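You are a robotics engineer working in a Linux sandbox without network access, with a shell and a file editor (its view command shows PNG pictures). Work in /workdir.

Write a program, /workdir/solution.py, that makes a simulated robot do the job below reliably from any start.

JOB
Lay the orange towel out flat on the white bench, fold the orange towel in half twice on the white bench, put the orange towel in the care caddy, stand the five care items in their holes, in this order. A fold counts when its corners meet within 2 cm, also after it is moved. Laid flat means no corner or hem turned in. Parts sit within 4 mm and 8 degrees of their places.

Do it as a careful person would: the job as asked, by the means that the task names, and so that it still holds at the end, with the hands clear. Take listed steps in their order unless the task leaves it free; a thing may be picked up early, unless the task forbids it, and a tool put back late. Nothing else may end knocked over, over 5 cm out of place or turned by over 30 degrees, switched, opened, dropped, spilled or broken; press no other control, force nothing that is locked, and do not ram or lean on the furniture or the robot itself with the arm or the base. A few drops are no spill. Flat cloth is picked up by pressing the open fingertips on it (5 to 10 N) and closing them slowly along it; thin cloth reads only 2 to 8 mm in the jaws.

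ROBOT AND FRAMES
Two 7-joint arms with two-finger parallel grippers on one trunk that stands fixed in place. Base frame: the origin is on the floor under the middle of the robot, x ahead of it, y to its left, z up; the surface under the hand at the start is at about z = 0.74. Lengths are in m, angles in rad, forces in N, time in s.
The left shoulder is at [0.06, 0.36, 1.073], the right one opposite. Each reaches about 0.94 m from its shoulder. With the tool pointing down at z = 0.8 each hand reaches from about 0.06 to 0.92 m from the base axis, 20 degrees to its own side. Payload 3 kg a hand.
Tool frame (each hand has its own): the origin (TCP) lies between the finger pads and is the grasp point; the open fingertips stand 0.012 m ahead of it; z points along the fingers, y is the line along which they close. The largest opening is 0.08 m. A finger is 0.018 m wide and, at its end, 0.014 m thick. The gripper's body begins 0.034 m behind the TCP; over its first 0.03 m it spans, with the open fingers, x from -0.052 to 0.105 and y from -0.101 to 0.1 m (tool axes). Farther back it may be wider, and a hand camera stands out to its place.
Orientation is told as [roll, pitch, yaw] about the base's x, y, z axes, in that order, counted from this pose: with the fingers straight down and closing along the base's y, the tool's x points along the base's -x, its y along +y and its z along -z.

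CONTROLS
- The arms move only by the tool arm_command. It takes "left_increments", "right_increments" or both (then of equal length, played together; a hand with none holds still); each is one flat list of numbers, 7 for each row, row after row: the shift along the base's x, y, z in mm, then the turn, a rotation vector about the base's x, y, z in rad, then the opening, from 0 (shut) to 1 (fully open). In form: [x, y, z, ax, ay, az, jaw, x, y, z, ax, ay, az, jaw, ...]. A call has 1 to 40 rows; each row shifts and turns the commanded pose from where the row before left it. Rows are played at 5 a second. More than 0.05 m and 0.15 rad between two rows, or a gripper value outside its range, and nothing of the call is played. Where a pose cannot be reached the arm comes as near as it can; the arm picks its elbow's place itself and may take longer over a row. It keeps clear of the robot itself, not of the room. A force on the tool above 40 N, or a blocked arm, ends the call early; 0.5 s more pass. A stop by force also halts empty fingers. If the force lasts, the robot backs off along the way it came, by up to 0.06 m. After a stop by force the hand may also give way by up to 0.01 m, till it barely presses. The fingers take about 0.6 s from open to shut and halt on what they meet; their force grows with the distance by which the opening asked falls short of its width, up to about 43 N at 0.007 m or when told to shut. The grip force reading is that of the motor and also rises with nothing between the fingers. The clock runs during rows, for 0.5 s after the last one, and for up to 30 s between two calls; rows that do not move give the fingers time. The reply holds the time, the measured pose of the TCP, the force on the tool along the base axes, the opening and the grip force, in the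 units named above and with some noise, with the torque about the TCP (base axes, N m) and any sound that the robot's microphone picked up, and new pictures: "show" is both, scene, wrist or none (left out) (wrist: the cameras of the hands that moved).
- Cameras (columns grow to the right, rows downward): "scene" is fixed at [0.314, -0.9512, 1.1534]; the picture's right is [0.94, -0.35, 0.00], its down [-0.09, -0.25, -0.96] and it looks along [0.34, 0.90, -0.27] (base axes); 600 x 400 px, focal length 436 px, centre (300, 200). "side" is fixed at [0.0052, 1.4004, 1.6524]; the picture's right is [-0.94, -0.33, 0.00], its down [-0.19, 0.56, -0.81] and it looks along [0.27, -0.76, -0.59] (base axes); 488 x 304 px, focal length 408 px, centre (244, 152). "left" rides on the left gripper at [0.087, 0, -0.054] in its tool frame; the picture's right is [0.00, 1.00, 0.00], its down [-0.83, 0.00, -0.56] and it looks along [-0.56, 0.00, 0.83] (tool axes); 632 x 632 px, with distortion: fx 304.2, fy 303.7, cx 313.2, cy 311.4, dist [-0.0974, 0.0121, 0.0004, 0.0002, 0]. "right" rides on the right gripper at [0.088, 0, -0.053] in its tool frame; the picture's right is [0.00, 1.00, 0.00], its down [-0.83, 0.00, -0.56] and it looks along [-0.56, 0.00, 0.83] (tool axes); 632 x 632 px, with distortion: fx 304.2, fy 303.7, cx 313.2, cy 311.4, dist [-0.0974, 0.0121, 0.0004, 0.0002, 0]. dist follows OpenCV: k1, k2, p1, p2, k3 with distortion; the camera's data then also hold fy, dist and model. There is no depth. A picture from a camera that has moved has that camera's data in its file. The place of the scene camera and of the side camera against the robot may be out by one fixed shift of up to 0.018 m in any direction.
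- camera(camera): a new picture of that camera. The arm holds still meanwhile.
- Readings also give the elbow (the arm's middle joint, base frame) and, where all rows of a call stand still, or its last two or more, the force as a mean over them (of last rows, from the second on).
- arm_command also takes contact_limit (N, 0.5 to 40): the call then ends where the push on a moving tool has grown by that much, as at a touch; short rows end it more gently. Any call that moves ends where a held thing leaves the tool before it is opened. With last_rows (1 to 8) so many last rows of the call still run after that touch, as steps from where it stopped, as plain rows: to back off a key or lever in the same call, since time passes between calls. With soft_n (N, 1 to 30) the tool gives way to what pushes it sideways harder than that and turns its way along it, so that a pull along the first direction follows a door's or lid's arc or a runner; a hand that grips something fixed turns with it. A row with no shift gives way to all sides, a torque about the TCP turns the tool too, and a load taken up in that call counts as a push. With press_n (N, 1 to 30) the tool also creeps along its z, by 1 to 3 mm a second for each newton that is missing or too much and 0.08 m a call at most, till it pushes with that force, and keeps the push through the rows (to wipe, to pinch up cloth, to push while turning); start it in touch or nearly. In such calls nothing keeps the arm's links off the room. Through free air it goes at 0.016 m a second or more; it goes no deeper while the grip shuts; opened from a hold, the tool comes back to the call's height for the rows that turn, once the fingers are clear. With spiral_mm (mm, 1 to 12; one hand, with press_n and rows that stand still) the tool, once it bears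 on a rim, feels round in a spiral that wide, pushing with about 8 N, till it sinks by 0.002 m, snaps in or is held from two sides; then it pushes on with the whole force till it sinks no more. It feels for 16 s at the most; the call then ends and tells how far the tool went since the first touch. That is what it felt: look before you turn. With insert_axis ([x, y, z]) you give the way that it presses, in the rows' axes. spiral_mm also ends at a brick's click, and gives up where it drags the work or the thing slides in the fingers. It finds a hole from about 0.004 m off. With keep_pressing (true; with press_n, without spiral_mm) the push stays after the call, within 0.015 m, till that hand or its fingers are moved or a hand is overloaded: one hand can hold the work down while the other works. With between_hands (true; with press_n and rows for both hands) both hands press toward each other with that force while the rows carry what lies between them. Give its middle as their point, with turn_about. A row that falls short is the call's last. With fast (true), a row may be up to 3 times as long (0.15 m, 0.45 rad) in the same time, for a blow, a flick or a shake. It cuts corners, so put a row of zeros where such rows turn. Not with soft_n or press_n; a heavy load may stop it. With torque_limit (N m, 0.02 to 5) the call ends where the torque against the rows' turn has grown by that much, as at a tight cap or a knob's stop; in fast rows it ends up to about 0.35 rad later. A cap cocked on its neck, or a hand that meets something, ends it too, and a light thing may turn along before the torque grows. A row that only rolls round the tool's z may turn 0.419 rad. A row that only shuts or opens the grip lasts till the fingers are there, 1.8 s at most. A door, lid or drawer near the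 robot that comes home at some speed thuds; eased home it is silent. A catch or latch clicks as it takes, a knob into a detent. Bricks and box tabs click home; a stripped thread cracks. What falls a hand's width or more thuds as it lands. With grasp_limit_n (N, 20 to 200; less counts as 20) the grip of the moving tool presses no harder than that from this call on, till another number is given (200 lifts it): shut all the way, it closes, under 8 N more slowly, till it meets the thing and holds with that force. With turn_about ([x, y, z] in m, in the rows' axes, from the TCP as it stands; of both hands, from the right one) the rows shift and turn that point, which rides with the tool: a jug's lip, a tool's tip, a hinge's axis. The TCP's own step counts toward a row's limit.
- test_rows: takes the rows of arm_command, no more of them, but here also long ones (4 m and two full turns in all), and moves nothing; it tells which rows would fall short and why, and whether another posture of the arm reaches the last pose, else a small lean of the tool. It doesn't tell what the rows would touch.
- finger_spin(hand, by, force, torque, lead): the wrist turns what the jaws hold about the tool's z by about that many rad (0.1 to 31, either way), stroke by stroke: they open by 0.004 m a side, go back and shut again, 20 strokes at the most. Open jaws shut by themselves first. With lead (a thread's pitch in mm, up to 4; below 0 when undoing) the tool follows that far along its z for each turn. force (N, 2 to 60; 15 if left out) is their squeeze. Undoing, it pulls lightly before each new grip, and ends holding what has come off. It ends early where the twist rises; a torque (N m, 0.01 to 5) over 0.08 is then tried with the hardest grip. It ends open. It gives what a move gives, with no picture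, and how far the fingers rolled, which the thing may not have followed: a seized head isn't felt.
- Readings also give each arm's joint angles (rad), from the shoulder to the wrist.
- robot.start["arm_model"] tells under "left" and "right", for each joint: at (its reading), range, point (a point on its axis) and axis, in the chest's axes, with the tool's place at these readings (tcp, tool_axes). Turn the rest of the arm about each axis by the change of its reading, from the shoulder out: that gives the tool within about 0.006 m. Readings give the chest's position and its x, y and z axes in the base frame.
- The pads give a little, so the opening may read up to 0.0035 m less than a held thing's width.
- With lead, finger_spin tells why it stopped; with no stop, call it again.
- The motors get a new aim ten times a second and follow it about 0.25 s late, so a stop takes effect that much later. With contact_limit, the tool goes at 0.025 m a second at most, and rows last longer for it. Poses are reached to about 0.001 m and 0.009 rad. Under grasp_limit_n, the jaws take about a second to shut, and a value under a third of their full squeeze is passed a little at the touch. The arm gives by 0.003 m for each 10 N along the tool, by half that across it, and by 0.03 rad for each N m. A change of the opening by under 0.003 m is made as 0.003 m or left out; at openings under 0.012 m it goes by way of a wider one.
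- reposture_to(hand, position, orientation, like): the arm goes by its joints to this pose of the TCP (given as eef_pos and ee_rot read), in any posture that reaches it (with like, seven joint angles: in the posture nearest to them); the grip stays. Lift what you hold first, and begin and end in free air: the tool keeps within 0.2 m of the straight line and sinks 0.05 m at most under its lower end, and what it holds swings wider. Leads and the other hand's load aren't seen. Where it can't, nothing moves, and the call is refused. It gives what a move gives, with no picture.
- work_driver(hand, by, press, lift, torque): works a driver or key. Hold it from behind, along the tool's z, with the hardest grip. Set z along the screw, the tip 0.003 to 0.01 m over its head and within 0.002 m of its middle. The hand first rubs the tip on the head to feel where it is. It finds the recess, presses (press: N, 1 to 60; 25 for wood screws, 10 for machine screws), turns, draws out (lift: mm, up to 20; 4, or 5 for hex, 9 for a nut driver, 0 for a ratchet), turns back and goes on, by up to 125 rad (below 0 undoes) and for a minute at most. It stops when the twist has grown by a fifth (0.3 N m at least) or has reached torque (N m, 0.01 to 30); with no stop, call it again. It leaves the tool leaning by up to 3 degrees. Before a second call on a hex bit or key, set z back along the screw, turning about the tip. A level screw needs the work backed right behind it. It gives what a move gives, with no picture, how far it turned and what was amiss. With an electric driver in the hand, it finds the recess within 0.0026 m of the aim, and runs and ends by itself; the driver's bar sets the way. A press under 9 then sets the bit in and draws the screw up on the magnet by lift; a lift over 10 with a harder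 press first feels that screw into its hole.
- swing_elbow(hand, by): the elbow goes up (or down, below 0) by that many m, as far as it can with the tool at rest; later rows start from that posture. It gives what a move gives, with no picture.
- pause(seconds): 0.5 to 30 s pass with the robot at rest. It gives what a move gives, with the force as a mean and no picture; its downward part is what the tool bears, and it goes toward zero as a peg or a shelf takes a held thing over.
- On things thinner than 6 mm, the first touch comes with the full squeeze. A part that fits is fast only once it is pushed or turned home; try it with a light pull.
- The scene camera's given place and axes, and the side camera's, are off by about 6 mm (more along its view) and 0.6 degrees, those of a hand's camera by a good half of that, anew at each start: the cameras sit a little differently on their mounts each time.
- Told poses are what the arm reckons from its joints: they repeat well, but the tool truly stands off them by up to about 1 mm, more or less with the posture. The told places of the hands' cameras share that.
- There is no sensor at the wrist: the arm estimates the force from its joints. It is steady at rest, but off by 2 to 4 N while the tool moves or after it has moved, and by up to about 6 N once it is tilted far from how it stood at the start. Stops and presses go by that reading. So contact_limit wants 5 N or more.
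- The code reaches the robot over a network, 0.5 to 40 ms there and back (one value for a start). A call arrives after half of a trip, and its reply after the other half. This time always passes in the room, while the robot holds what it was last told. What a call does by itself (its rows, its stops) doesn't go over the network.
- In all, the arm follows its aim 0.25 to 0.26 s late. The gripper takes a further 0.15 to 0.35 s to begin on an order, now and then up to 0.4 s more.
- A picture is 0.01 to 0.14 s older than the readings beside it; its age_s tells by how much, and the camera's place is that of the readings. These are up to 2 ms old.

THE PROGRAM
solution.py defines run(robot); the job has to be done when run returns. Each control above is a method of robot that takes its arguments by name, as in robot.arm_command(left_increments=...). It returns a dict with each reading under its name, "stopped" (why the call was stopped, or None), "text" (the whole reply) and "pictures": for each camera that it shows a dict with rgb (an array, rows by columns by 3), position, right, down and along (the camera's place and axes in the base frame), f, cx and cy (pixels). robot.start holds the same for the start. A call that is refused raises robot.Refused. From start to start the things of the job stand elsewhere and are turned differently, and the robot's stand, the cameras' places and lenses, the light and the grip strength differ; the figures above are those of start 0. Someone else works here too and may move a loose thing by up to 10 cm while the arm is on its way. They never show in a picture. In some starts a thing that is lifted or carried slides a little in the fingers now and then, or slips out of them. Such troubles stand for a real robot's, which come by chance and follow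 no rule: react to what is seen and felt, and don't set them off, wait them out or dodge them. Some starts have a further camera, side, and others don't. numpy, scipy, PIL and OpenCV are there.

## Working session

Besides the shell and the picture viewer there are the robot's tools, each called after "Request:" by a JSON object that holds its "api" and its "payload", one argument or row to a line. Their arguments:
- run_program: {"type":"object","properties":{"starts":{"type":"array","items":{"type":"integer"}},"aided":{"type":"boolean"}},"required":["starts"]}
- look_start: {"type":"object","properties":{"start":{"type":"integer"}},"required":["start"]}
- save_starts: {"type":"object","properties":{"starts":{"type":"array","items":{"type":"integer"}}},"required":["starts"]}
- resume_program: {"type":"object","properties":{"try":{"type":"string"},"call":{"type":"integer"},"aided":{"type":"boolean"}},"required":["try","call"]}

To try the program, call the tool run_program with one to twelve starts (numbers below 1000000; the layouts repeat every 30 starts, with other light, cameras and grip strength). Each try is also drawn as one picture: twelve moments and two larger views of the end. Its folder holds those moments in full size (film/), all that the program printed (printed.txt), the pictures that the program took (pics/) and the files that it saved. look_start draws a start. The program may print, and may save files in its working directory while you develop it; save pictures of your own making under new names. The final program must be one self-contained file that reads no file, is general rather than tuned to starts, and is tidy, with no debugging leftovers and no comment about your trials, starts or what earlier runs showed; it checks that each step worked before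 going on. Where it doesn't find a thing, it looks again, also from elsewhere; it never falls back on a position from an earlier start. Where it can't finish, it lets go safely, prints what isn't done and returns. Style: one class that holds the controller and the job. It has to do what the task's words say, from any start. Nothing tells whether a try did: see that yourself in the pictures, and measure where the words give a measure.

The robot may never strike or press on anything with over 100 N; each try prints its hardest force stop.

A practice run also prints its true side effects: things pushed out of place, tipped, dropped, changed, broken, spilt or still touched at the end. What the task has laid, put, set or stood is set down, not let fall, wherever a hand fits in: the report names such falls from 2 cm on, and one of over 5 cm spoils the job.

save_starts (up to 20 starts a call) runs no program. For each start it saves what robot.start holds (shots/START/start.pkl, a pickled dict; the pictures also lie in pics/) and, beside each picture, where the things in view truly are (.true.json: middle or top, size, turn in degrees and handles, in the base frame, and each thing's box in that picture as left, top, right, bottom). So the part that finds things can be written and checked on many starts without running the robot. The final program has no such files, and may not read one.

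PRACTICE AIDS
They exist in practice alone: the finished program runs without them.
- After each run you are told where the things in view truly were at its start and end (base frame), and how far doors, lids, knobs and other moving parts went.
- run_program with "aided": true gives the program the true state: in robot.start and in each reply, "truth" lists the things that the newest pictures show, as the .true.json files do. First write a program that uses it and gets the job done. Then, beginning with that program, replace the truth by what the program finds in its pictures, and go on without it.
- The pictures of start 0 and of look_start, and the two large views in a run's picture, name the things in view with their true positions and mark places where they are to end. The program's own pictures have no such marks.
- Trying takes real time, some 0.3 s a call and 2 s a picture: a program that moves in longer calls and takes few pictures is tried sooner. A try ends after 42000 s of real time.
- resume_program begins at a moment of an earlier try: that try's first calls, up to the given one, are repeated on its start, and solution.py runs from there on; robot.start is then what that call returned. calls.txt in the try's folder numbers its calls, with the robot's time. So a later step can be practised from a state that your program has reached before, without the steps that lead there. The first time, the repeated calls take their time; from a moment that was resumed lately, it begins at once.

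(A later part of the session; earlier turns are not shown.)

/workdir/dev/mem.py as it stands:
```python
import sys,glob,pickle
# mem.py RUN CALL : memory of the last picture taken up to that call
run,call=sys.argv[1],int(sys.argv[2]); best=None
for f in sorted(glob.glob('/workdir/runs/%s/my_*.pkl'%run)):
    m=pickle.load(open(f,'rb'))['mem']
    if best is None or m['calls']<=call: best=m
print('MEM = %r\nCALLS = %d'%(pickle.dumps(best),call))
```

```bash
cd /workdir/dev; cat e23.py; cat e22.py; cat hooks.py; cat build.sh; cat p9_tail.py
```

```text
def report(self, name, show=False):
    self.snap('right'); tstate(self, name, None); T = np.array(self.thing('orange towel')['own_corners'])[self.T0]
    log('STATE   ears', (1000 * (T[1:3] - self.here('right')[:3])).round().astype(int).tolist())
    if show: print(name, 'worst %.0f' % (1000 * max(dist(a, b) for a, b in combinations(T, 2))), (1000 * (T - T[3])).round().astype(int).tolist()[:3])
    return T
OVERHANG = 0.022
def take_end(self, right, way, layers):
    edge, yaw, lean = right + (self.right_y - right[1]) / way[1] * way, heading(-perp(way)), 1.15 * way
    def at(out, z): return pose(edge - out * way, BENCH_Z + z, yaw, lean)
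    def out(gap): return 0.004 + TIP * np.sin(1.15) - gap / 2 * np.cos(1.15)
    self.jaw['right'] = 0.044
    self.travel('right', at(0.06, 0.1)); self.go('right', at(0.04, 0.005), step=0.03)
    if not self.go('right', at(out(0.044), 0.005), step=0.008, contact_limit=8): return False
    report(self, 'in')
    shift = 1000 * (at(out(0.012), 0.007) - self.here('right'))[:3] / 5
    if not self.play({'right': [[*shift, 0, 0, 0, gap] for gap in np.linspace(0.044, 0.012, 6)[1:]]}): return False
    self.set_jaws(['right'], 0.0); report(self, 'shut')
    return self.holds_cloth('right')
Dev.take_end = take_end
def fold2(self, o, H=0.024, GAP=0.04, F=0.003, FLIP=0.9):
    log('PARAMS', H, GAP, F)
    ends = self.slide_to_edge(o, 2)
    if ends is None: return False
    (right, left), way = ends, unit(ends[1] - ends[0])
    if not self.take_end(right, way, 2): return False
    at = self.here('right'); bite = (at[:2] - right) @ way + TIP
    def P(xy, z, lean): return pose(xy, BENCH_Z + z, at[5], lean * way)
    self.go('right', P(at[:2] + 0.025 * way, 0.06, 0.6), P(at[:2] + 0.08 * way, 0.105, 0.2), P(at[:2] + 0.18 * way, 0.15, 0), step=0.02, rest=1)
    report(self, 'top')
    left = self.end_now(self.snap('right'), left, way)
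    flap = bite + H - TIP - 0.005 + F
    self.go('right', P(left - 0.11 * way, 0.12, -FLIP), step=0.02, rest=2); report(self, 'flipped')
    self.go('right', P(left - 0.075 * way, 0.075, -0.3), P(left - (flap + 0.01) * way, 0.045, -0.1), step=0.015, rest=1); report(self, 'low')
    self.go('right', P(left - flap * way, H, 0), step=0.015, rest=1)
    report(self, 'carried')
    self.set_jaws(['right'], GAP)
    self.go('right', self.raised('right', 0.09), step=0.02)
    report(self, 'fold2', True)
    return True
def experiment(job):
    o = job.look_at_towel(); tstate(job, 'fold1', None)
    fold2(job, o)
RNG = np.random.default_rng()
def corners_now(job):
    return np.array(job.thing('orange towel')['own_corners'])[job.T0]
def worst(job, pairs):
    T = corners_now(job); return max(dist(T[a], T[b]) for a, b in pairs)
def experiment(job):
    job.survey(); log('EDGE', job.right_y)
    orig = Dev.look_at_towel; cap = [620]
    def limited(self, *a):
        if self.state['time_s'] > cap[0]: raise Unfinished('time')
        return orig(self, *a)
    Dev.look_at_towel = limited
    fp = Dev.fold_path
    def w(self, start, goal, marks):
        r = fp(self, start, goal, marks)
        if marks[-1][0] == 1:
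            for h in goal: self.snap(h)
            tstate(self, 'carried', None)
        return r
    Dev.fold_path = w
    def drop_hem(self, hands):
        at = {h: self.here(h) for h in hands}; ws = {h: (1000 * self.width(h), self.state[h + '_gripper_force']) for h in hands}
        gap = {h: RNG.choice([.014, .028, .045]) for h in hands}
        self.jaw.update(gap); self.play({h: [[0] * 6 + [gap[h]]] * 3 for h in hands})
        self.move({h: [self.aloft(h, at[h], at[h][2] + z, at[h][5]) for z in (0.025, 0.08)] for h in hands}, step=0.02)
        for h in hands: self.snap(h)
        for h in hands: log('DROP', self.stage, h, 'gap %.0f w %.1f g %.0f' % (1000 * gap[h], *ws[h]), 'at', at[h])
    Dev.drop_hem = drop_hem
    while True:
        cap[0] = 760
        o = job.lay_flat(); tstate(job, 'flat', None); print('FLAT at', job.state['time_s']); cap[0] = 1100
        job.H1 = RNG.choice([.008, .014, .02, .028]); job.F1 = .014 + .4 * (job.H1 - .008)
        job.H2 = RNG.choice([.014, .022, .032]); job.F2 = -.005 + .4 * (job.H2 - .014); job.H3 = RNG.choice([.012, .02])
        log('PARAMS', job.H1, job.F1, job.H2, job.F2, job.H3)
        job.stage = 1
        if not job.fold_lengthwise(o): continue
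        tstate(job, 'fold1', None); T = corners_now(job)
        job.park('left')
        for c in (3, 2): job.look_down('right', T[c, :2], 0.2)
        o = job.look_at_towel(); log('ENDS', job.ends_of(o)); e = worst(job, ((0, 3), (1, 2))); print('fold1 %.0f' % (1000 * e))
        if e > 0.035: continue
        job.stage = 2
        if not job.fold_across(o): continue
        job.look_down('right', corners_now(job)[3, :2], 0.2)
        o = job.look_at_towel(); tstate(job, 'fold2', None); log('ENDS', job.ends_of(o)); e = worst(job, combinations(range(4), 2)); print('fold2 %.0f' % (1000 * e))
        if e > 0.06: continue
        job.stage = 3
        if not job.stow(o): continue
        job.look_down('right', corners_now(job)[3, :2], 0.2)
        job.look_down('right', job.caddy_point(-0.03, 0), 0.35); tstate(job, 'stowed', None); print('stowed %.0f' % (1000 * worst(job, combinations(range(4), 2))))
        if job.state['time_s'] > 600: return


# ======== development wrapper ========
import pickle, time, sys, traceback
np.set_printoptions(precision=3, suppress=True, linewidth=200)
LOG = open('log.txt', 'w')
def log(*a): print(*a, file=LOG, flush=True)
def short(v):
    if isinstance(v, Item): return v.name.split()[0]
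        if 'rgb' in v: return '<pic>'
        if 'fault' in v: return 'tip%s a%.0f f%.1f l%.3f/%.3f' % (v['point'], v['angle'], v['fault'], *v['lengths'])
        return '{' + ', '.join('%s: %s' % (short(k), short(x)) for k, x in v.items()) + '}'
    if isinstance(v, np.ndarray): return str(v) if v.size < 13 else '<%s>' % (v.shape,)
    if isinstance(v, (list, tuple)): return '(' + ', '.join(short(x) for x in v) + ')'
    if isinstance(v, float): return '%.4f' % v
    return str(v)
class Dev(CaddyJob):
    n = 0; calls = 0; truth = None; t0 = time.time()
    def __init__(self, robot):
        if 'arm_model' not in robot.start:
            robot.start['arm_model'] = {h: {'point': [[0.06, 0.36 * SIDE[h], 0]] * 2} for h in HANDS}
        CaddyJob.__init__(self, robot)
        if 'MEM' in globals() and robot.start['time_s'] > 1:
            self.__dict__.update({k: v for k, v in pickle.loads(MEM).items() if k not in ('jaw', 'n', 'calls')})
            self.calls = CALLS
            self.jaw = {h: 0.0 if self.width(h) < 0.012 else min(self.width(h), OPEN) for h in HANDS}
    def view(self, cam, name):
        p = self.call('camera', camera=cam)['pictures'][cam]; self.n += 1
        cv2.imwrite('my_%03d_%s_%s.png' % (self.n, cam, name), p['rgb'][:, :, ::-1]); t = self.thing('orange towel')
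        log('   VIEW', self.n, '#%d' % self.calls, cam, name, t and (t['own_corners'], t['lies_open']))
    def call(self, control, **a):
        r = CaddyJob.call(self, control, **a); self.calls += 1; s = self.state
        if r.get('truth'): self.truth = r['truth']
        if control != 'camera':
            hs = [h for h in HANDS if h + '_increments' in a or a.get('hand') == h] or HANDS
            opt = {k: v for k, v in a.items() if 'increments' not in k}
            log('      #%d t=%.1f' % (self.calls, s['time_s']), *['%s%s F%s w%.4f g%.0f' % (h[0], self.here(h), s[h + '_force'], self.width(h), s[h + '_gripper_force']) for h in hs], opt or '', 'Q', *[np.round(s[h + '_joint angles'], 2) for h in hs])
            ex = [l for l in r['text'].split('\n') if l.strip() and not l.startswith(('time_s', 'left_', 'right_', 'chest ', 'left joints allow', 'right joints allow', 'stops so far'))]
            if ex: log('      TEXT', ex)
        return r
    def find_items(self):
        places = CaddyJob.find_items(self); T = {x['name']: x for x in (self.truth or []) if 'centre' in x}
        log('ERRS', *['%s%s' % (i.name[:4], (1000 * (p - [*T[i.name]['centre'][:2], T[i.name]['foot_top_z'][0] + i.mark])).round(0).astype(int) if i.name in T else p) for i, p in places.items()], 'CADDY', 'care caddy' in T and (1000 * (self.caddy['middle'] - T['care caddy']['centre'][:2])).round(1))
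        return places
    def thing(self, name):
        l = [x for x in (self.truth or []) if x['name'] == name]
        return l[-1] if l else None
    def snap(self, hand):
        p = CaddyJob.snap(self, hand); self.n += 1; f = sys._getframe(1)
        while f.f_code.co_name in ('look_down', 'w', 'look_at_towel', 'limited', '<listcomp>', '<genexpr>', 'look_over'): f = f.f_back
        q = dict(p); q['rgb'] = cv2.imencode('.png', p['rgb'])[1]
        pickle.dump(dict(pic=q, truth=self.truth, hand=hand, poses={h: self.here(h) for h in HANDS}, widths={h: self.width(h) for h in HANDS},
                         mem={k: v for k, v in self.__dict__.items() if k not in ('robot', 'state', 'truth')}), open('my_%03d_%s_%s.pkl' % (self.n, hand[0], f.f_code.co_name), 'wb'))
        t = self.thing('orange towel')
        log('   PIC', self.n, '#%d' % self.calls, hand, f.f_code.co_name, t and (t['own_corners'], t['lies_open']))
        return p
def traced(name):
    fn = getattr(CaddyJob, name)
    def w(self, *a, **k):
        quiet = name in QUIET
        if not quiet: log('>', name, *[short(x) for x in a if not (isinstance(x, dict) and len(x) > 2 and isinstance(next(iter(x)), Item))], short(k) if k else '')
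        r = fn(self, *a, **k)
        log('<', name, short(r), *(['w=%.4f' % self.width(a[0])] if name == 'pinch' else []), *([] if quiet else ['t=%.0f #%d real=%.0f' % (self.state['time_s'], self.calls, time.time() - self.t0)]))
        return r
    setattr(Dev, name, w)
QUIET = 'near_hem end_now corner_now hem_line lies_on_top fit_edges next_corner best_hem lies_flat calibrate find_bench find_caddy'.split()
for _n in QUIET + 'stand insert set_upright set_down close_on take_lowest lowest_point open_out spread take take_fold smooth fold_lengthwise fold_across stow slide_to_edge take_end take_middle take_diagonal lay_flat'.split() + globals().get('MORE', []):
    if hasattr(CaddyJob, _n): traced(_n)
def run(robot):
    job = Dev(robot)
    try:
        globals().get('experiment', Dev.run)(job)
    except Exception:
        log(traceback.format_exc()); print(traceback.format_exc().strip().split('\n')[-1])
    log('END', short({k: v for k, v in job.__dict__.items() if k in ('mount', 'near_x', 'right_y', 'caddy')}))
def tstate(job, name, cam='right'):
    if cam: job.call('camera', camera=cam)
    t = job.thing('orange towel')
    if not t: return
    T = np.array(t['own_corners']); job.T0 = getattr(job, 'T0', None)
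    if name == 'flat':
        job.T0 = [np.argmax(T[:, :2] @ d) for d in ([-1, 1], [-1, -1], [1, -1], [1, 1])]
    T = T[job.T0 or [0, 1, 2, 3]]; m = lambda a, b: '%s=%.0f' % ((1000 * (T[a] - T[b])).round().astype(int), 1000 * dist(T[a], T[b]))
    log('STATE', name, 'L', m(0, 3), 'R', m(1, 2), 'in', m(1, 0), 'out', m(2, 3), 'z', (1000 * (T[:, 2] - .741)).round().astype(int), 'w %.1f %.1f' % (1000 * job.width('left'), 1000 * job.width('right')), '|', T[:, :2].ravel())
#!/bin/bash
# build.sh [experiment.py|-] [RUN CALL]  |  build.sh final
cd /workdir/dev
cat p[0-9]_*.py > job.py
if [ "$1" = final ]; then cp job.py ../solution.py; else
  cat job.py hooks.py > ../solution.py
  if [ -n "$1" -a "$1" != - ]; then cat $1 >> ../solution.py; fi
  if [ -n "$2" ]; then python3 mem.py $2 $3 >> ../solution.py; fi
fi
python3 -m py_compile ../solution.py && echo built; date
    def run(self):
        self.survey()
        self.lay_flat()


def run(robot):
    CaddyJob(robot).run()
```

```bash
cd /workdir/dev; cat p1_motion.py
```

```text
    # ------------------------------------------------------------------ moving

    def call(self, control, **arguments):
        reply = getattr(self.robot, control)(**arguments)
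        self.state.update(reply)
        return reply

    def width(self, hand):
        return self.state[hand + "_gripper_width"]

    def azimuth(self, hand, xy):
        return heading(np.asarray(xy[:2]) - self.shoulder[hand][:2])

    def middle_yaw(self, hand, xy):
        """The yaw at which the last joint stands in the middle of its range."""
        return self.azimuth(hand, xy) - SIDE[hand] * np.pi / 4

    def here(self, hand):
        place = np.array(self.state[hand + "_eef_pos"], float)
        axes = Rotation.from_euler("xyz", self.state[hand + "_ee_rot"]).as_matrix() @ DOWN
        lean = unit(axes[:2, 2]) * np.arccos(np.clip(-axes[2, 2], -1, 1))
        upright = Rotation.from_rotvec([-lean[1], lean[0], 0]).as_matrix() @ axes
        middle = self.middle_yaw(hand, place)
        return pose(place, place[2], middle + wrap(heading(-upright[:2, 0]) - middle), lean)

    def yaw_for(self, hand, xy, closing, like=None):
        """The yaw that closes the jaws along a line: of the two, the one nearer to `like`."""
        like = self.azimuth(hand, xy) if like is None else like
        return like + wrap(heading(closing) - np.pi / 2 - like, np.pi)

    def allowed_yaw(self, hand, xy, yaw):
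        middle = self.middle_yaw(hand, xy)
        return float(np.clip(yaw, middle - 2.5, middle + 2.5))

    def stretch(self, hand, xy, z, lean=0.0):
        """Distance from shoulder to wrist with the fingers leaning outward by that angle."""
        out = dist(xy[:2], self.shoulder[hand][:2]) - 0.207 * np.sin(lean) - 0.088 * np.cos(lean)
        up = z - self.shoulder[hand][2] + 0.207 * np.cos(lean) - 0.088 * np.sin(lean)
        return float(np.hypot(out, up))

    def reaches(self, hand, xy):
        """Whether the hand can stand upright on the bench there."""
        return 0.215 < self.stretch(hand, xy, BENCH_Z + TIP) < 0.708

    def aloft(self, hand, xy, z, yaw, lean=0.0):
        """A pose in the air, leaning as far as the reach needs."""
        limit = 0.675 if z > BENCH_Z + 0.06 else 0.708
        while lean < 0.7 and self.stretch(hand, xy, z, lean) > limit:
            lean += 0.02
        while lean > -0.5 and self.stretch(hand, xy, z, lean) < 0.225:
            lean -= 0.02
        return pose(xy, z, self.allowed_yaw(hand, xy, yaw), lean * toward(self.azimuth(hand, xy)))

    def play(self, rows, **options):
        """Plays rows for one or both hands; False if a call was stopped."""
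        for hand in rows:
            rows[hand] = [[*row[:6], min(row[6] / OPEN, 1.0)] for row in rows[hand]]
        for first in range(0, len(next(iter(rows.values()))), 40):
            lists = {h + "_increments": [float(v) for row in rows[h][first:first + 40] for v in row] for h in rows}
            if self.call("arm_command", **lists, **options)["stopped"]:
                return False
        return True

    def move(self, paths, step=0.045, rest=0, **options):
        """Takes hands through equally many poses each, in step; True if they all arrived."""
        rows = {h: [] for h in paths}
        at = {h: self.here(h) for h in paths}
        for goals in zip(*paths.values()):
            legs = {h: goal - at[h] for h, goal in zip(paths, goals)}
            count = max(max(np.linalg.norm(d[:3]) / step, (np.linalg.norm(d[3:5]) + abs(d[5])) / 0.14)
                        for d in legs.values())
            count = max(int(np.ceil(count)), 1)
            for h, leg in legs.items():
                for _ in range(count):
                    before, at[h] = at[h], at[h] + leg / count
                    turn = Rotation.from_matrix(axes_of(at[h]) @ axes_of(before).T).as_rotvec()
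                    rows[h].append([*(1000 * leg[:3] / count), *turn, self.jaw[h]])
        for h in paths:
            rows[h] += [[0] * 6 + [self.jaw[h]]] * rest
        return self.play(rows, **options) and all(
            dist(self.here(h)[:3], at[h][:3]) < 0.01 and dist(self.here(h)[3:], at[h][3:]) < 0.1 for h in paths)

    def go(self, hand, *poses, **options):
        return self.move({hand: poses}, **options)

    def raised(self, hand, by):
        return self.here(hand) + [0, 0, by, 0, 0, 0]

    def travel(self, hand, goal, height=BENCH_Z + 0.18):
        """Up to a safe height, across, and down to the goal."""
        start = self.here(hand)
        over = max(height, min(start[2], goal[2]))
        poses = [goal]
        if dist(start[:2], goal[:2]) > 0.03:
            poses = [np.r_[p[:2], over, p[3:]] for p in (start, goal) if p[2] < over - 0.005] + poses
        return self.go(hand, *poses)

    def set_jaws(self, hands, opening, rest=1):
        for hand in hands:
            self.jaw[hand] = opening
        self.play({hand: [[0] * 6 + [opening]] * (1 + rest) for hand in hands})

    def reposture(self, hand, goal, like):
        """Takes an empty hand to a pose by its joints, in the posture nearest to the given one."""
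        with suppress(self.robot.Refused):
            self.call("reposture_to", hand=hand, position=goal[:3].tolist(), like=[float(angle) for angle in like],
                      orientation=Rotation.from_matrix(axes_of(goal) @ DOWN).as_euler("xyz").tolist())

    def untwist(self, hand):
        """Brings the elbow back over the line from shoulder to hand if it has wandered off."""
        at, joints = self.here(hand), self.state[hand + "_joint angles"]
        azimuth = self.azimuth(hand, at)
        if abs(joints[2]) > 0.6 or joints[5] < 0:
            self.reposture(hand, at, [azimuth, -0.3, 0.0, 2.3, 0.0, 1.1, azimuth - at[5]])

    def park(self, hand, far=False):
        """Takes a hand up and to its own side, out of the other's way."""
        goal = pose((0.42, -0.52 if hand == "right" else 0.66 if far else 0.3), 1.1)
        if dist(self.here(hand), goal) > 0.03:
            self.jaw[hand] = OPEN
            self.travel(hand, goal)
            self.untwist(hand)

    # ------------------------------------------------------------------ seeing

    def snap(self, hand):
        picture = dict(self.call("camera", camera=hand)["pictures"][hand])
        picture["axes"] = np.array([picture["right"], picture["down"], picture["along"]], float)
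        picture["position"] = picture["position"] + self.mount[hand] @ picture["axes"]
        picture["lens"] = np.array([[picture["f"], 0, picture["cx"] - 0.5],
                                    [0, picture.get("fy", picture["f"]), picture["cy"] - 0.5], [0, 0, 1]])
        picture["dist"] = np.array(picture.get("dist", np.zeros(5)), float)
        return picture

    def look_down(self, hand, xy, height):
        """A picture from above, with the point in the middle of the part that the fingers leave free."""
        self.jaw[hand] = OPEN
        self.travel(hand, pose((xy[0] + 0.06, xy[1]), BENCH_Z + height - 0.03, 0.0, (-0.3, 0.0)))
        self.untwist(hand)
        return self.snap(hand)

    @staticmethod
    def project(picture, points):
        """Pixels of points in the base frame; far outside the picture for those that it cannot show."""
        local = (np.asarray(points, float) - picture["position"]) @ picture["axes"].T
        depth = np.maximum(local[..., 2], 1e-3)
        x, y = local[..., 0] / depth, local[..., 1] / depth
        k1, k2, p1, p2, k3 = picture["dist"]
        r2 = np.minimum(x * x + y * y, 3.5)
        gain = 1 + r2 * (k1 + r2 * (k2 + r2 * k3))
        u = x * gain + 2 * p1 * x * y + p2 * (r2 + 2 * x * x)
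        v = y * gain + 2 * p2 * x * y + p1 * (r2 + 2 * y * y)
        lens = picture["lens"]
        return np.stack([lens[0, 0] * u + lens[0, 2], lens[1, 1] * v + lens[1, 2]], -1)

    def pixels(self, picture, points):
        return np.clip(np.rint(self.project(picture, points)), 0, len(picture["rgb"]) - 1).astype(int)

    @staticmethod
    def sight_lines(picture, pixels):
        """Directions of pixels in the camera's axes, at unit depth."""
        flat = cv2.undistortPointsIter(np.array(pixels, float).reshape(-1, 1, 2), picture["lens"], picture["dist"],
                                       None, None, (cv2.TERM_CRITERIA_COUNT, 30, 0))[:, 0]
        return np.c_[flat, np.ones(len(flat))]

    def top_down(self, picture, low, high, z, image=None, cell=PIXEL):
        """The picture laid on a level plane between two corners: rows run along x, columns along y."""
        x, y = np.meshgrid(np.arange(low[0], high[0], cell), np.arange(low[1], high[1], cell), indexing="ij")
        pixels = self.project(picture, np.stack([x, y, np.full_like(x, z)], -1)).astype(np.float32)
        return cv2.remap(picture["rgb"] if image is None else image, pixels[..., 0], pixels[..., 1], cv2.INTER_LINEAR)

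    @staticmethod
    def balanced(picture):
        """The picture's colours as parts of the bench's white."""
        rgb = cv2.GaussianBlur(picture["rgb"], (0, 0), 0.8).astype(np.float32) + 3
        free = rgb[:380].reshape(-1, 3)
        return rgb / np.median(free[free.min(1) > np.percentile(free.min(1), 70)], axis=0)

    @staticmethod
    def largest(mask):
        count, labels, stats, _ = cv2.connectedComponentsWithStats(mask.astype(np.uint8))
        return labels == 1 + np.argmax(stats[1:, 4]) if count > 1 else np.zeros(mask.shape, bool)

    @staticmethod
    def opened(mask, size):
        disc = cv2.getStructuringElement(cv2.MORPH_ELLIPSE, (size, size))
        return cv2.morphologyEx(mask.astype(np.uint8), cv2.MORPH_OPEN, disc) > 0

    @staticmethod
    def closed(mask, size):
        disc = cv2.getStructuringElement(cv2.MORPH_ELLIPSE, (size, size))
        return cv2.morphologyEx(mask.astype(np.uint8), cv2.MORPH_CLOSE, disc) > 0

    def calibrate(self, hand, picture):
        """Finds how the camera sits on its mount from where it shows the black pads of the open fingers."""
        value = cv2.GaussianBlur(picture["rgb"], (0, 0), 1).max(2).astype(float)
        pads = []
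        for left in (110, 370):
            window = value[350:510, left:left + 160]
            dark, light = np.percentile(window, [5, 50])
            rows, columns = np.nonzero(self.largest(self.opened(window < 0.6 * dark + 0.4 * light, 5)))
            pads.append((left + columns.mean(), 350 + rows.mean(), len(rows)))
        pads = np.array(pads)
        lines = self.sight_lines(picture, pads[:, :2])
        spacing = lines[1, 0] - lines[0, 0]
        fill = pads[:, 2] / spacing ** 2 / (picture["f"] / 304.2) ** 2
        if np.abs(fill / 3400 - 1).max() > 0.1 or abs(lines[1, 1] - lines[0, 1]) > 0.02:
            return False
        self.mount[hand] = 0.094 * np.array([0.0, 0.417, 1.0]) - 0.094 * 0.945 / spacing * lines.mean(0)
        return True

    def find_bench(self, picture):
        """The near and the right edge of the bench top."""
        low = np.array([0.1, -0.85])
        view = cv2.GaussianBlur(self.top_down(picture, low, (0.8, 0.0), BENCH_Z), (0, 0), 1.5).astype(float) + 1
        value = view.mean(2)
        tint = view / value[..., None]
        pale = (value > 0.8 * np.percentile(value, 85)) & (np.ptp(tint, axis=2) < 0.35)
        white, level = np.median(tint[pale], axis=0), np.median(value[pale])
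        top = self.largest(self.opened((np.abs(tint - white).max(2) < 0.09) & (value > 0.62 * level), 15))
        across, along = top.sum(1) > 100, top.sum(0) > 100
        if not (across.any() and along.any()):
            return False
        self.near_x = low[0] + PIXEL * np.percentile(top[:, along].argmax(0), 30)
        self.right_y = low[1] + PIXEL * np.percentile(top[across].argmax(1), 30)
        return True

    def measure_edge(self):
        """The bench's right edge once more, from close by: things are taken there with little room to spare."""
        low = np.array([self.near_x + 0.2, self.right_y - 0.025])
        view = self.top_down(self.look_down("right", low + 0.025, 0.18), low, low + 0.05, BENCH_Z)
        profile = gaussian_filter1d(np.median(view.min(2), axis=0), 1.0, order=1)
        if profile.max() > 5:
            self.right_y = low[1] + PIXEL * np.argmax(profile)

    def find_caddy(self, picture):
        """Middle and direction of the caddy, from the teal that the picture shows both at its foot and at its rim."""
        low, high = np.array([self.near_x, self.right_y]), (self.near_x + 0.7, self.right_y + 1.0)
        rgb = 150 * self.balanced(picture)
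        teal = (rgb[..., 1] > 1.17 * rgb[..., 0]) & (rgb[..., 1] > 0.85 * rgb[..., 2]) & (rgb[..., 0] < 100)
        tray = self.closed(self.largest(self.opened(teal, 3)), 5) | self.opened(rgb.max(2) < 75, 3)
        tray[380:] = False
        tray = (255 * tray).astype(np.uint8)
        both = [self.top_down(picture, low, high, BENCH_Z + z, tray) > 127 for z in (0.0, CADDY_HEIGHT)]
        cells = np.argwhere(self.largest(self.opened(self.closed(both[0] & both[1], 9), 15)))
        if len(cells) < 100:
            return False
        middle, sides, angle = cv2.minAreaRect(cells.astype(np.float32))
        if np.abs(PIXEL * np.sort(sides)[::-1] - CADDY_SIZE).max() > 0.015:
            return False
        angle = wrap(np.radians(angle) + (0 if sides[0] > sides[1] else np.pi / 2), np.pi)
        self.caddy = {"middle": low + PIXEL * np.array(middle), "along": toward(angle)}
        return True

    def caddy_point(self, along, across):
        return self.caddy["middle"] + along * self.caddy["along"] + across * perp(self.caddy["along"])

    def wall_y(self):
        """How far the caddy stands out to the right."""
        return min(self.caddy_point(s * CADDY_SIZE[0] / 2, -CADDY_SIZE[1] / 2)[1] for s in (-1, 1))

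    def look_for_caddy(self):
        for dx, dy in ((0.2, 0.58), (0.25, 0.45), (0.15, 0.7), (0.3, 0.35)):
            if self.find_caddy(self.look_down("left", (self.near_x + dx, self.right_y + dy), 0.42)):
                return
        raise Unfinished("the caddy was not found")

    def look_for_bench(self):
        if not any(self.find_bench(self.look_down("right", xy, 0.5)) for xy in ((0.5, -0.3), (0.42, -0.4), (0.55, -0.15))):
            raise Unfinished("the bench was not found")

    def survey(self):
        """Calibrates both hand cameras over bare bench, and finds the bench and the caddy."""
        self.park("left")
        self.look_for_bench()
        for hand, across, look in (("right", 0.28, self.measure_edge), ("left", 0.6, self.look_for_caddy)):
            for dx, dy in ((0.0, 0.0), (0.02, -0.07), (0.02, 0.07)):
                self.travel(hand, tilted((self.near_x + 0.36 + dx, self.right_y + across + dy), 0.9, 0.0, -0.15))
                if self.calibrate(hand, self.snap(hand)):
                    break
            look()
            self.park(hand)
```

```bash
cd /workdir/dev; sed -n 1,235p p2_towel.py
```

```text
    # ------------------------------------------------------------------ the towel in pictures

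    def orange(self, image):
        """The largest patch that has the towel's colour."""
        red, green, blue = cv2.GaussianBlur(image.astype(np.float32) + 4, (0, 0), 0.7).transpose(2, 0, 1)
        return self.largest(self.opened((red > 1.25 * green) & (red > 1.55 * blue) & (green > 0.9 * blue), 3))

    def outline(self, picture, around=None, radius=1.0):
        """The towel's outline on the bench as points a millimetre apart, counterclockwise; or None."""
        low = np.array([self.near_x + 0.003, self.right_y + 0.003])
        high = np.array([self.near_x + 0.77, self.caddy["middle"][1] + 0.1])
        if around is not None:
            low, high = np.maximum(low, around - radius), np.minimum(high, around + radius)
        if (high - low).min() < 0.01:
            return None
        cloth = self.orange(self.top_down(picture, low, high, BENCH_Z + 0.002))
        if cloth.sum() < 400:
            return None
        contours = cv2.findContours(cloth.astype(np.uint8), cv2.RETR_EXTERNAL, cv2.CHAIN_APPROX_NONE)[0]
        points = gaussian_filter1d(low + PIXEL * max(contours, key=len)[:, 0, ::-1], 1.5, axis=0, mode="wrap")
        points = np.vstack([points, points[:1]])
        run = np.r_[0, np.cumsum(np.linalg.norm(np.diff(points, axis=0), axis=1))]
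        marks = np.arange(0, run[-1], 0.001)
        points = np.c_[np.interp(marks, run, points[:, 0]), np.interp(marks, run, points[:, 1])]
        return points if self.area(points) > 0 else points[::-1]

    @staticmethod
    def area(outline):
        return cross(outline, np.roll(outline, -1, 0)).sum() / 2

    @staticmethod
    def tip_at(outline, index, stretch=slice(6, 38)):
        """Describes the outline at a vertex: the two edges that meet there, and how much like a bare corner it is."""
        edges = []
        for way in (1, -1):
            points = outline[(index + way * np.arange(400)) % len(outline)]
            middle = points[stretch].mean(0)
            direction = np.linalg.svd(points[stretch] - middle, full_matrices=False)[2][0]
            direction *= np.sign(direction @ (middle - points[0]))
            length = 20
            while length < 390 and np.abs(cross(points[5:length + 5] - points[5], unit(
                    points[length + 4] - points[5]))).max() < 0.0018 + 2e-5 * length:
                length += 3
            edges.append((middle, direction, length / 1000))
        (m1, d1, l1), (m2, d2, l2) = edges
        angle = np.degrees(np.arccos(np.clip(d1 @ d2, -1, 1)))
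        apex = m1 + d1 * cross(m2 - m1, d2) / cross(d1, d2) if 40 < angle < 140 else outline[index]
        blunt = np.linalg.norm(outline - apex, axis=1).min()
        fault = abs(angle - 90) / 8 + max(blunt - 0.003, 0) / 0.002 + max(0.06 - min(l1, l2), 0) / 0.02
        return {"index": index, "point": apex if blunt < 0.007 else outline[index], "blunt": blunt, "angle": angle,
                "apex": apex, "edges": (d1, d2), "lengths": (l1, l2), "inward": unit(d1 + d2), "fault": fault,
                "clean": blunt < 0.009 and abs(angle - 90) < 11}

    def tips(self, outline):
        """All places where the outline turns sharply outward."""
        ahead, behind = np.roll(outline, -16, 0) - outline, outline - np.roll(outline, 16, 0)
        turn = np.arctan2(cross(behind, ahead), (behind * ahead).sum(1))
        peak = np.max([np.roll(turn, k) for k in range(-18, 19)], axis=0)
        return [self.tip_at(outline, i) for i in np.flatnonzero((turn >= peak) & (turn > 0.6))]

    def corners(self, outline):
        """The corners of a roughly rectangular outline: near left, near right, far right, far left."""
        angle = wrap(np.radians(cv2.minAreaRect((outline / PIXEL).astype(np.float32))[2]), np.pi / 2)
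        diagonals = [toward(angle + turn) for turn in (np.pi - 0.6, np.pi + 0.6, -0.6, 0.6)]
        return [self.tip_at(outline, np.argmax(outline @ diagonal), slice(18, 70)) for diagonal in diagonals]

    def look_at_towel(self):
        """The whole outline from above, looking from other places if it isn't seen."""
        near, left = self.place_for_towel()
        middle = np.array([near + 0.13, left - 0.2])
        for shift in ((0.0, 0.0), (0.12, 0.0), (-0.05, 0.15)):
            outline = self.outline(self.look_down("right", middle + shift, 0.48))
            if outline is not None:
                return outline
        raise Unfinished("the towel was not found")

    def place_for_towel(self):
        """Where the near hem and the left edge of the flat towel go: on the bench, and in easy reach of both hands."""
        left = self.wall_y() - np.clip((self.wall_y() - self.right_y - TOWEL_LONG) / 2, 0.018, 0.04)
        near = self.near_x + 0.03
        while dist((near + FLAP, left - TOWEL_LONG + FROM_CORNER), self.shoulder["right"][:2]) < ELBOW_ROOM:
            near += 0.005
        return near, left

    def openness(self, outline):
        return self.area(outline) / (TOWEL_LONG * TOWEL_SHORT)

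    def lies_flat(self, outline, slack=1.0):
        """Whether the outline is the towel's whole rectangle, with no corner or hem turned in."""
        corners = self.corners(outline)
        points = np.array([corner["point"] for corner in corners])
        sides = np.linalg.norm(np.roll(points, -1, 0) - points, axis=1) - [TOWEL_LONG, TOWEL_SHORT] * 2
        return (np.abs(sides).max() < 0.012 * slack and self.openness(outline) > 0.995 - 0.012 * slack
                and all(c["blunt"] < 0.008 * slack and abs(c["angle"] - 90) < 8 * slack for c in corners))

    def near_hem(self, outline):
        """The ends of the near long hem, one for each hand, if the towel is open enough to be taken by it."""
        ends = dict(zip(HANDS, self.corners(outline)))
        if self.openness(outline) > 0.75 and dist(ends["left"]["point"], ends["right"]["point"]) > TOWEL_LONG - 0.09:
            if all(self.grip_at(h, ends[h], ends[OTHER[h]]["point"]) for h in HANDS):
                return ends
        return None

    def next_corner(self, outline, anchor):
        """The tip at the other end of the long hem that runs from the anchor, or None."""
        best, best_score = None, -np.inf
        for tip in self.tips(outline):
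            offset = anchor - tip["point"]
            aim = tip["edges"][int(offset[0] > 0)] @ unit(offset)
            if (60 < tip["angle"] < 150 and TOWEL_SHORT + 0.015 < np.linalg.norm(offset) < TOWEL_LONG + 0.01
                    and abs(offset[0]) > 0.12 and aim > np.cos(0.45 if tip["angle"] < 115 else 0.3)
                    and self.grip_at("right", tip, anchor)):
                score = 10 * offset[1] - min(tip["fault"], 3)
                if score > best_score:
                    best, best_score = tip, score
        return best

    @staticmethod
    def notch(outline, tip, anchor):
        """Where another hem crosses the one from the tip to the anchor, and the ways that the two go on; or None."""
        way = 1 if tip["point"][0] > anchor[0] else -1
        points = outline[(tip["index"] + way * np.arange(260)) % len(outline)]
        ahead, behind = points[32:] - points[16:-16], points[16:-16] - points[:-32]
        turn = way * np.arctan2(cross(behind, ahead), (behind * ahead).sum(1))
        k = np.argmin(turn)
        return (points[k + 16], unit(behind[k]), -unit(ahead[k])) if turn[k] < -0.5 else None

    def hem_line(self, picture, start, direction):
        """How plainly a hem shows as a thin dark line on the cloth, from near a point on, in about that direction."""
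        low, cell = start - 0.09, 0.0005
        view = self.top_down(picture, low, start + 0.09, BENCH_Z + 0.003, cell=cell)
        shade = np.log(view[..., 0].astype(np.float32) + 4)
        dark = cv2.GaussianBlur(shade, (0, 0), 4) - cv2.GaussianBlur(shade, (0, 0), 1.2)
        dark *= cv2.distanceTransform(self.orange(view).astype(np.uint8), cv2.DIST_L2, 3) > 10
        best = 0.0
        for turn, shift in product(np.arange(-0.4, 0.4, 0.025), np.arange(-0.008, 0.008, cell)):
            line = start + shift * perp(direction) + np.outer(np.arange(0.01, 0.05, 0.001), toward(heading(direction) + turn))
            rows, columns = np.rint((line - low) / cell).astype(int).T
            best = max(best, np.percentile(dark[rows, columns], 30))
        return best

    def lies_on_top(self, outline, tip, anchor):
        """Whether the hem from the tip to the anchor runs over the layer that crosses it, not under it."""
        notch = self.notch(outline, tip, anchor)
        if notch is None:
            return True
        point, own, crossing = notch
        picture = self.look_down("right", point - 0.035 * unit(own + crossing), 0.17)
        return self.hem_line(picture, point, own) > self.hem_line(picture, point, crossing)

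    # ------------------------------------------------------------------ handling cloth

    def holds_cloth(self, hand):
        return self.jaw[hand] == 0 and 0.0012 < self.width(hand) < 0.015

    def grip_at(self, hand, tip, partner=None):
        """How a hand can pinch a tip, or None: the spot, the line that the jaws close on, and the way into the cloth.

        A corner is taken by the hem that runs to the partner if there is room, a narrow tip by its middle.
        """
        grips = [(tip["point"] + 0.02 * tip["inward"], tip["inward"], tip["inward"])]
        if tip["angle"] > 68:
            merits = tip["lengths"] if partner is None else [edge @ (partner - tip["point"]) for edge in tip["edges"]]
            first = int(np.argmax(merits))
            grips = []
            for along, sign in ((tip["edges"][first], 1), (tip["edges"][1 - first], -1)):
                inside = perp(along) * np.sign(perp(along) @ tip["inward"])
                grips += [(tip["point"] + (FROM_CORNER + more) * along + FROM_HEM * inside, sign * along, inside)
                          for more in (0.0, 0.008, 0.016, 0.024)]
        return next((grip for grip in grips if self.can_pinch(hand, grip)), None)

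    def can_pinch(self, hand, grip):
        """Whether the hand gets there, with both fingers on the bench and clear of the caddy."""
        spot, along, _ = grip
        for side in (-1, 1):
            finger = spot + side * (PINCH_GAP / 2 + 0.018) * perp(along)
            offset = finger - self.caddy["middle"]
            local = np.abs([offset @ self.caddy["along"], cross(self.caddy["along"], offset)])
            if (local < np.divide(CADDY_SIZE, 2) + 0.018).all():
                return False
        return self.reaches(hand, spot) and spot[0] > self.near_x + 0.01 and spot[1] > self.right_y + 0.005

    def facing(self, hand, xy, along):
        """The yaw at which the hem in a hand's jaws runs that way."""
        middle = self.middle_yaw(hand, xy)
        return self.allowed_yaw(hand, xy, middle + wrap(heading(along) + self.twist[hand] - middle))

    def hover(self, hand, grip):
        spot, along, _ = grip
        self.twist[hand] = 0.0 if abs(wrap(heading(along) - self.middle_yaw(hand, spot))) < 1.9 else np.pi
        self.jaw[hand] = PINCH_GAP
        return self.travel(hand, self.aloft(hand, spot, BENCH_Z + 0.1, self.facing(hand, spot, along)), BENCH_Z + 0.15)

    def press(self, hands, layers=1):
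        """Lowers the fingertips from just over the cloth until each hand presses with 5 to 10 N."""
        idle = {h: self.state[h + "_force"][2] for h in hands}
        drops = {h: self.here(h)[2] - (BENCH_Z + TIP + LAYER * layers - 0.0005) for h in hands}
        for count in (6, 2, 2, 2):
            if not self.play({h: [[0, 0, -1000 * drops[h] / count, 0, 0, 0, self.jaw[h]]] * count
                              + [[0] * 6 + [self.jaw[h]]] * 2 for h in hands}):
                return
            missing = {h: 7.5 - (self.state[h + "_force"][2] - idle[h]) for h in hands}
            if all(abs(force) < 2.5 for force in missing.values()):
                return
            drops = {h: min(force, 7.0) * GIVE for h, force in missing.items()}

    def pinch(self, grips, layers=1):
        """Presses the open fingertips on the cloth, closes them slowly along it and lifts it a little."""
        hands = list(grips)
        self.jaw.update(dict.fromkeys(hands, PINCH_GAP))
        if self.move({h: [pose(grip[0], BENCH_Z + z, self.here(h)[5]) for z in (0.055, TIP + 0.012)]
                      for h, grip in grips.items()}, step=0.02, rest=1):
            self.press(hands, layers)
            self.play({h: [[0] * 6 + [gap] for gap in np.linspace(PINCH_GAP, 0.008, 4)[1:]] for h in hands})
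            self.set_jaws(hands, 0.0)
            self.move({h: [self.raised(h, 0.016)] for h in hands}, step=0.01, rest=1)
        self.let_go([h for h in hands if not self.holds_cloth(h)])

    def let_go(self, hands):
        if hands:
            self.set_jaws(hands, 0.045)
            self.move({h: [self.aloft(h, self.here(h), self.here(h)[2] + 0.08, self.here(h)[5])] for h in hands}, step=0.03)

    def take(self, tips, partner=None):
        """Pinches the cloth at a tip for each hand, after a close look to see that the tips are still there."""
        grips = {h: self.grip_at(h, tip, tips[OTHER[h]]["point"] if len(tips) > 1 else partner) for h, tip in tips.items()}
        if not (all(grips.values()) and all(self.hover(h, grips[h]) for h in tips)):
            return False
        for deeper in (0.0, 0.004, 0.01, 0.018):
            now = {}
            for hand, tip in tips.items():
                if not self.holds_cloth(hand):
                    outline = self.outline(self.snap(hand), tip["point"], 0.08)
                    if outline is None or np.linalg.norm(outline - tip["point"], axis=1).min() > 0.03:
                        return False
```

```bash
cd /workdir/dev; sed -n 236,470p p2_towel.py
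```

```text
                    shifts = [seen["point"] - tip["point"] for seen in self.tips(outline)
                              if dist(seen["point"], tip["point"]) < 0.02 and seen["inward"] @ tip["inward"] > 0.95
                              and max(seen["fault"], tip["fault"]) < 3]
                    spot, along, inside = grips[hand]
                    inward = deeper * inside if tip["clean"] else (deeper + 0.008) * tip["inward"]
                    now[hand] = (spot + sum(shifts[:1]) + inward, along, inside)
            if not all(self.can_pinch(h, grip) for h, grip in now.items()):
                return False
            self.pinch(now)
            if all(self.holds_cloth(h) for h in tips):
                return True
        return False

    def shake(self, hands):
        """Shakes the hanging towel out, so that bent hems and corners fall straight, and lets it come to rest."""
        strokes = [-70, 0] + [140, 0, -140, 0] * 2 + [120, 0, -80, 0, 30] + [0] * 10
        self.play({h: [[dx, 0, 0, 0, 0, 0, 0] for dx in strokes] for h in hands}, fast=True)
        return all(self.holds_cloth(h) for h in hands)

    def put_down(self):
        """Lowers whatever cloth the hands still hold on the free part of the bench, and lets go."""
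        near, left = self.place_for_towel()
        spots = {"left": (near + 0.05, left - 0.07), "right": (near + 0.05, left - 0.3)}
        holding = [h for h in HANDS if self.holds_cloth(h)]
        if any(self.here(h)[2] > BENCH_Z + 0.06 for h in holding):
            self.move({h: [self.aloft(h, spots[h], BENCH_Z + 0.04, self.here(h)[5])] for h in holding}, step=0.03)
        self.let_go([h for h in HANDS if self.jaw[h] == 0])

    # ------------------------------------------------------------------ laying the towel flat

    def hanging_spot(self):
        return np.array([0.52, min(self.wall_y() - 0.1, -0.12), 1.47])

    @staticmethod
    def level(hand, point, back=0.0, turn=0.0):
        """A pose with the fingers nearly level and pointing across the bench, so far short of a point."""
        yaw = -SIDE[hand] * (1.3 - turn)
        return tilted(point[:2] - back * toward(yaw), point[2], yaw, 1.3)

    def lowest_line(self, picture, spot):
        """The sight line to the lowest point of the towel that hangs under a spot, or None."""
        sure = self.orange(picture["rgb"][:345])
        if sure.sum() < 150:
            return None
        red, green, blue = self.balanced(picture)[:345].transpose(2, 0, 1)      # seen edge on, the cloth is paler
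        labels = cv2.connectedComponents((sure | (red > 1.04 * green) & (red > 1.2 * blue)).astype(np.uint8))[1]
        cloth = (labels == labels[sure][0]) & (cv2.distanceTransform((~sure).astype(np.uint8), cv2.DIST_L2, 3) < 60)
        lines = self.sight_lines(picture, np.argwhere(cloth)[:, ::-1]) @ picture["axes"]
        offset = spot[:2] - picture["position"][:2]
        lines *= (offset @ offset / np.maximum(lines[:, :2] @ offset, 1e-6))[:, None]
        bottom = lines[np.argmin(lines[:, 2])]
        near = lines[(np.linalg.norm(lines - bottom, axis=1) < 0.03) & (lines[:, 2] < bottom[2] + 0.015)]
        return np.r_[near[:, :2].mean(0), bottom[2]]

    def lowest_point(self, hand):
        """Where the towel in the other hand ends, from two pictures side by side; or None."""
        spot, sights = self.hanging_spot(), []
        height = spot[2] - 0.38
        for side in (-1, 1, -1, 1):
            self.go(hand, self.level(hand, np.array([spot[0] + 0.06 * side, spot[1], height + 0.03]), 0.17),
                    rest=2 if sights else 15)
            picture = self.snap(hand)
            line = self.lowest_line(picture, spot)
            if line is None:
                height, sights = min(height + 0.1, spot[2] - 0.22), []
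                continue
            sights.append((picture["position"], line))
            height = np.clip(picture["position"][2] + line[2], max(height - 0.04, spot[2] - 0.48), spot[2] - 0.22)
            if len(sights) > 1:
                (a, u), (b, v) = sights[-2:]
                ends = a + u * cross(b - a, v) / cross(u, v), b + v * cross(b - a, u) / cross(u, v)
                if dist(*ends) < 0.035 and dist(ends[0][:2], spot[:2]) < 0.15:
                    return min(ends, key=lambda end: end[2])
        return None

    def take_lowest(self, hand):
        """The other hand lets the towel hang, and this one takes its lowest corner."""
        holder, spot = OTHER[hand], self.hanging_spot()
        self.jaw[hand], self.twist[hand] = OPEN, 0.0
        if self.here(holder)[2] < BENCH_Z + 0.3:
            self.go(holder, self.aloft(holder, self.here(holder), BENCH_Z + 0.4, self.here(holder)[5]))
        waiting = self.level(hand, spot - [0, 0, 0.33], 0.24)
        if hand == "left":                          # on a straight way there its wrist may flip over
            self.set_jaws([hand], OPEN, rest=0)
            self.reposture(hand, waiting, [0.85, -0.25, -0.1, 2.4, 1.95, 0.6, -2.25])
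        for turn in (0.0, 0.8, 0.4, 0.0, 0.8):      # a corner that faces the hand broadside slips out of the jaws
            if not turn:                            # shaken just over the bench, it cannot be flung off it
                if not (self.move({holder: [self.level(holder, spot + [0.03, 0, -0.2])], hand: [waiting]})
                        and self.shake([holder])):
                    break
            if not (self.go(holder, self.level(holder, spot, turn=turn)) and self.holds_cloth(holder)):
                break
            tip = self.lowest_point(hand)
            if tip is not None and tip[2] > BENCH_Z + 0.2:
                grip = tip + [0, 0, 0.016]
                self.go(hand, self.level(hand, grip, 0.08), self.level(hand, grip, -0.002), step=0.025)
                self.set_jaws([hand], 0.0)
                if self.holds_cloth(hand):
                    return True
                self.set_jaws([hand], OPEN)
                self.go(hand, self.level(hand, grip, 0.22))
        return False

    def hand_over(self, hand):
        """Of two hands that hold the towel one above the other, the lower goes up and the upper lets go."""
        spot, other = self.hanging_spot(), OTHER[hand]
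        self.move({hand: [self.level(hand, spot - [0, 0, z], back) for z, back in ((0.2, 0.04), (0.05, 0.0))],
                   other: [self.level(other, spot - [0, 0, z], 0.14) for z in (0.05, 0.18)]})
        self.set_jaws([other], OPEN)

    def spread(self, span, hang, end, way, height=0.03):
        """Both hands lift the towel `span` apart so that it hangs by `hang`, shake it out and draw it along x.

        The left hand stops at `end`, at that height.
        """
        y = {"left": end[1], "right": end[1] - span}
        start = max(end[0] - way * (hang - height + 0.09), 0.29)
        while self.stretch("left", (start, y["left"]), BENCH_Z + hang + 0.05, 0.7) > 0.69:
            start -= 0.005

        def carry(*points, **options):
            return self.move({h: [self.aloft(h, (x, y[h]), BENCH_Z + z, self.facing(h, (end[0], y[h]), (0, -SIDE[h])))
                                  for x, z in points] for h in HANDS}, **options)

        if self.here("left")[2] < BENCH_Z + 0.15:
            self.move({h: [self.aloft(h, self.here(h), BENCH_Z + 0.15, self.here(h)[5])] for h in HANDS})
        if not (carry((0.47, hang + 0.14)) and self.shake(HANDS)):
            return False
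        carry((start, hang + 0.05), step=0.03, rest=6)
        return carry((start, hang + 0.015), (start + 0.06 * way, hang - 0.012), (end[0] - 0.02 * way, height + 0.005),
                     (end[0], height), step=0.02) and all(self.holds_cloth(h) for h in HANDS)

    def lay_by_hem(self, span, way):
        near, left = self.place_for_towel()
        end = (near + (FLAP if way < 0 else TOWEL_SHORT - FLAP), left - FROM_CORNER)
        if self.spread(span, TOWEL_SHORT - FLAP, end, way):
            self.let_go(HANDS)

    def apart(self):
        return dist(self.here("left")[:3], self.here("right")[:3])

    def take_middle(self):
        """The right hand pinches the towel far from its edges: for one that offers no tip, or lies in the caddy."""
        outline, along, options = self.look_at_towel(), self.caddy["along"], []
        polygon = (outline[::4] / PIXEL).astype(np.float32)
        for spot in product(*(np.arange(low, high, 0.01) for low, high in zip(outline.min(0), outline.max(0)))):
            grip, offset = (np.array(spot), perp(along), None), spot - self.caddy_point(-0.03, 0)
            inside = max(abs(offset @ along), abs(cross(along, offset))) < 0.075 and self.reaches("right", spot)
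            if inside or self.can_pinch("right", grip):
                options.append((cv2.pointPolygonTest(polygon, tuple(grip[0] / PIXEL), True), grip, 6 if inside else 2))
        if options:
            _, grip, layers = max(options, key=lambda option: option[0])
            self.park("left", far=True)
            if self.hover("right", grip):
                self.pinch({"right": grip}, layers)
        return self.holds_cloth("right")

    def take_diagonal(self, outline):
        """From any heap: what hangs lowest is a corner, and what hangs lowest from a corner is the opposite one."""
        middle = outline.mean(0)
        tips = [tip for tip in self.tips(outline) if self.grip_at("right", tip)]
        tips.sort(key=lambda tip: min(tip["fault"], 3) - 15 * dist(tip["point"], middle)
                  + 5 * (dist(tip["point"], self.shoulder["right"][:2]) < ELBOW_ROOM - 0.02))
        if not (any(self.take({"right": tip}) for tip in tips[:2]) or self.take_middle()):
            return False
        if not self.take_lowest("left"):
            return False
        self.hand_over("left")
        return self.take_lowest("right")

    def take_fold(self, outline):
        """The right hand pinches the right end of the fold that the towel was laid by."""
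        edge = outline[np.abs(outline[:, 1] - self.right_y - 0.04) < 0.002]
        for deeper in (0.014, 0.024) if len(edge) else ():
            grip = (edge[np.argmin(edge[:, 0])] + [deeper, 0], np.array([0.0, 1.0]), None)
            if not self.holds_cloth("right") and self.can_pinch("right", grip) and self.hover("right", grip):
                self.pinch({"right": grip})
        return self.holds_cloth("right")

    def open_out(self, outline):
        """Lays the towel by a diagonal, turning it over until a long hem from the left hand lies on top; then by that hem."""
        near, left = self.place_for_towel()
        holding, span = self.take_diagonal(outline), DIAGONAL_SPAN
        for way in (-1, 1, -1, 1):
            end = (max(near - 0.02, self.near_x + 0.05) if way < 0 else near + 0.29, left - 0.01)
            if not (holding and self.spread(span, 0.235, end, way)):
                return
            self.let_go(["right"])
            outline, anchor = self.look_at_towel(), self.here("left")[:2]
            tip = self.next_corner(outline, anchor)
            if tip is not None and self.lies_on_top(outline, tip, anchor):
                if self.take({"right": tip}, anchor):
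                    self.lay_by_hem(min(self.apart(), HEM_SPAN), 1)
                return
            if tip is not None and way < 0 and self.take_fold(outline):
                span = self.apart()
            else:
                holding, span = self.take_lowest("right"), DIAGONAL_SPAN

    def smooth(self, corners, layers=1):
        """Brushes corners down and outward with the shut fingers of the right hand, just clear of the cloth."""
        z = BENCH_Z + TIP + 0.0015 + 0.0025 * layers
        self.jaw["right"] = 0.0
        for corner in corners:
            end = corner["apex"] if corner["blunt"] < 0.025 else corner["point"]
            end = np.array([end[0], min(end[1] + 0.004 * corner["inward"][1], self.wall_y() - 0.028)])
            start = end + 0.065 * corner["inward"]
            yaw = self.yaw_for("right", end, self.caddy["along"], 1.0)
            if self.reaches("right", end) and self.travel("right", pose(start, z + 0.012, yaw), BENCH_Z + 0.075):
                self.go("right", pose(start, z, yaw), pose(end, z, yaw), pose(end, z + 0.012, yaw), step=0.012)

    def lay_flat(self):
        """Opens the towel out and lays it by a long hem again and again until it lies flat; returns its outline."""
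        relaid, way = 0, 1
        for _ in range(20):
            self.put_down()
            self.park("left")
            outline = self.look_at_towel()
            if self.lies_flat(outline, 2.5):
                self.smooth(self.corners(outline))
                outline = self.look_at_towel()
                if self.lies_flat(outline) and self.near_hem(outline):
                    return outline
            ends = self.near_hem(outline) if relaid < (9 if self.openness(outline) > 0.95 else 4) else None
            relaid = relaid + 1 if ends else 0
            if ends is None:
                self.open_out(outline)
                way = 1
            elif self.take(ends):
                clean = all(tip["clean"] for tip in ends.values())
                way = -1 if clean and (way > 0 or self.openness(outline) > 0.97 and relaid % 3) else 1
                self.lay_by_hem(min(self.apart() + 0.015 * clean, HEM_SPAN), way)
        raise Unfinished("the towel could not be laid flat")
```

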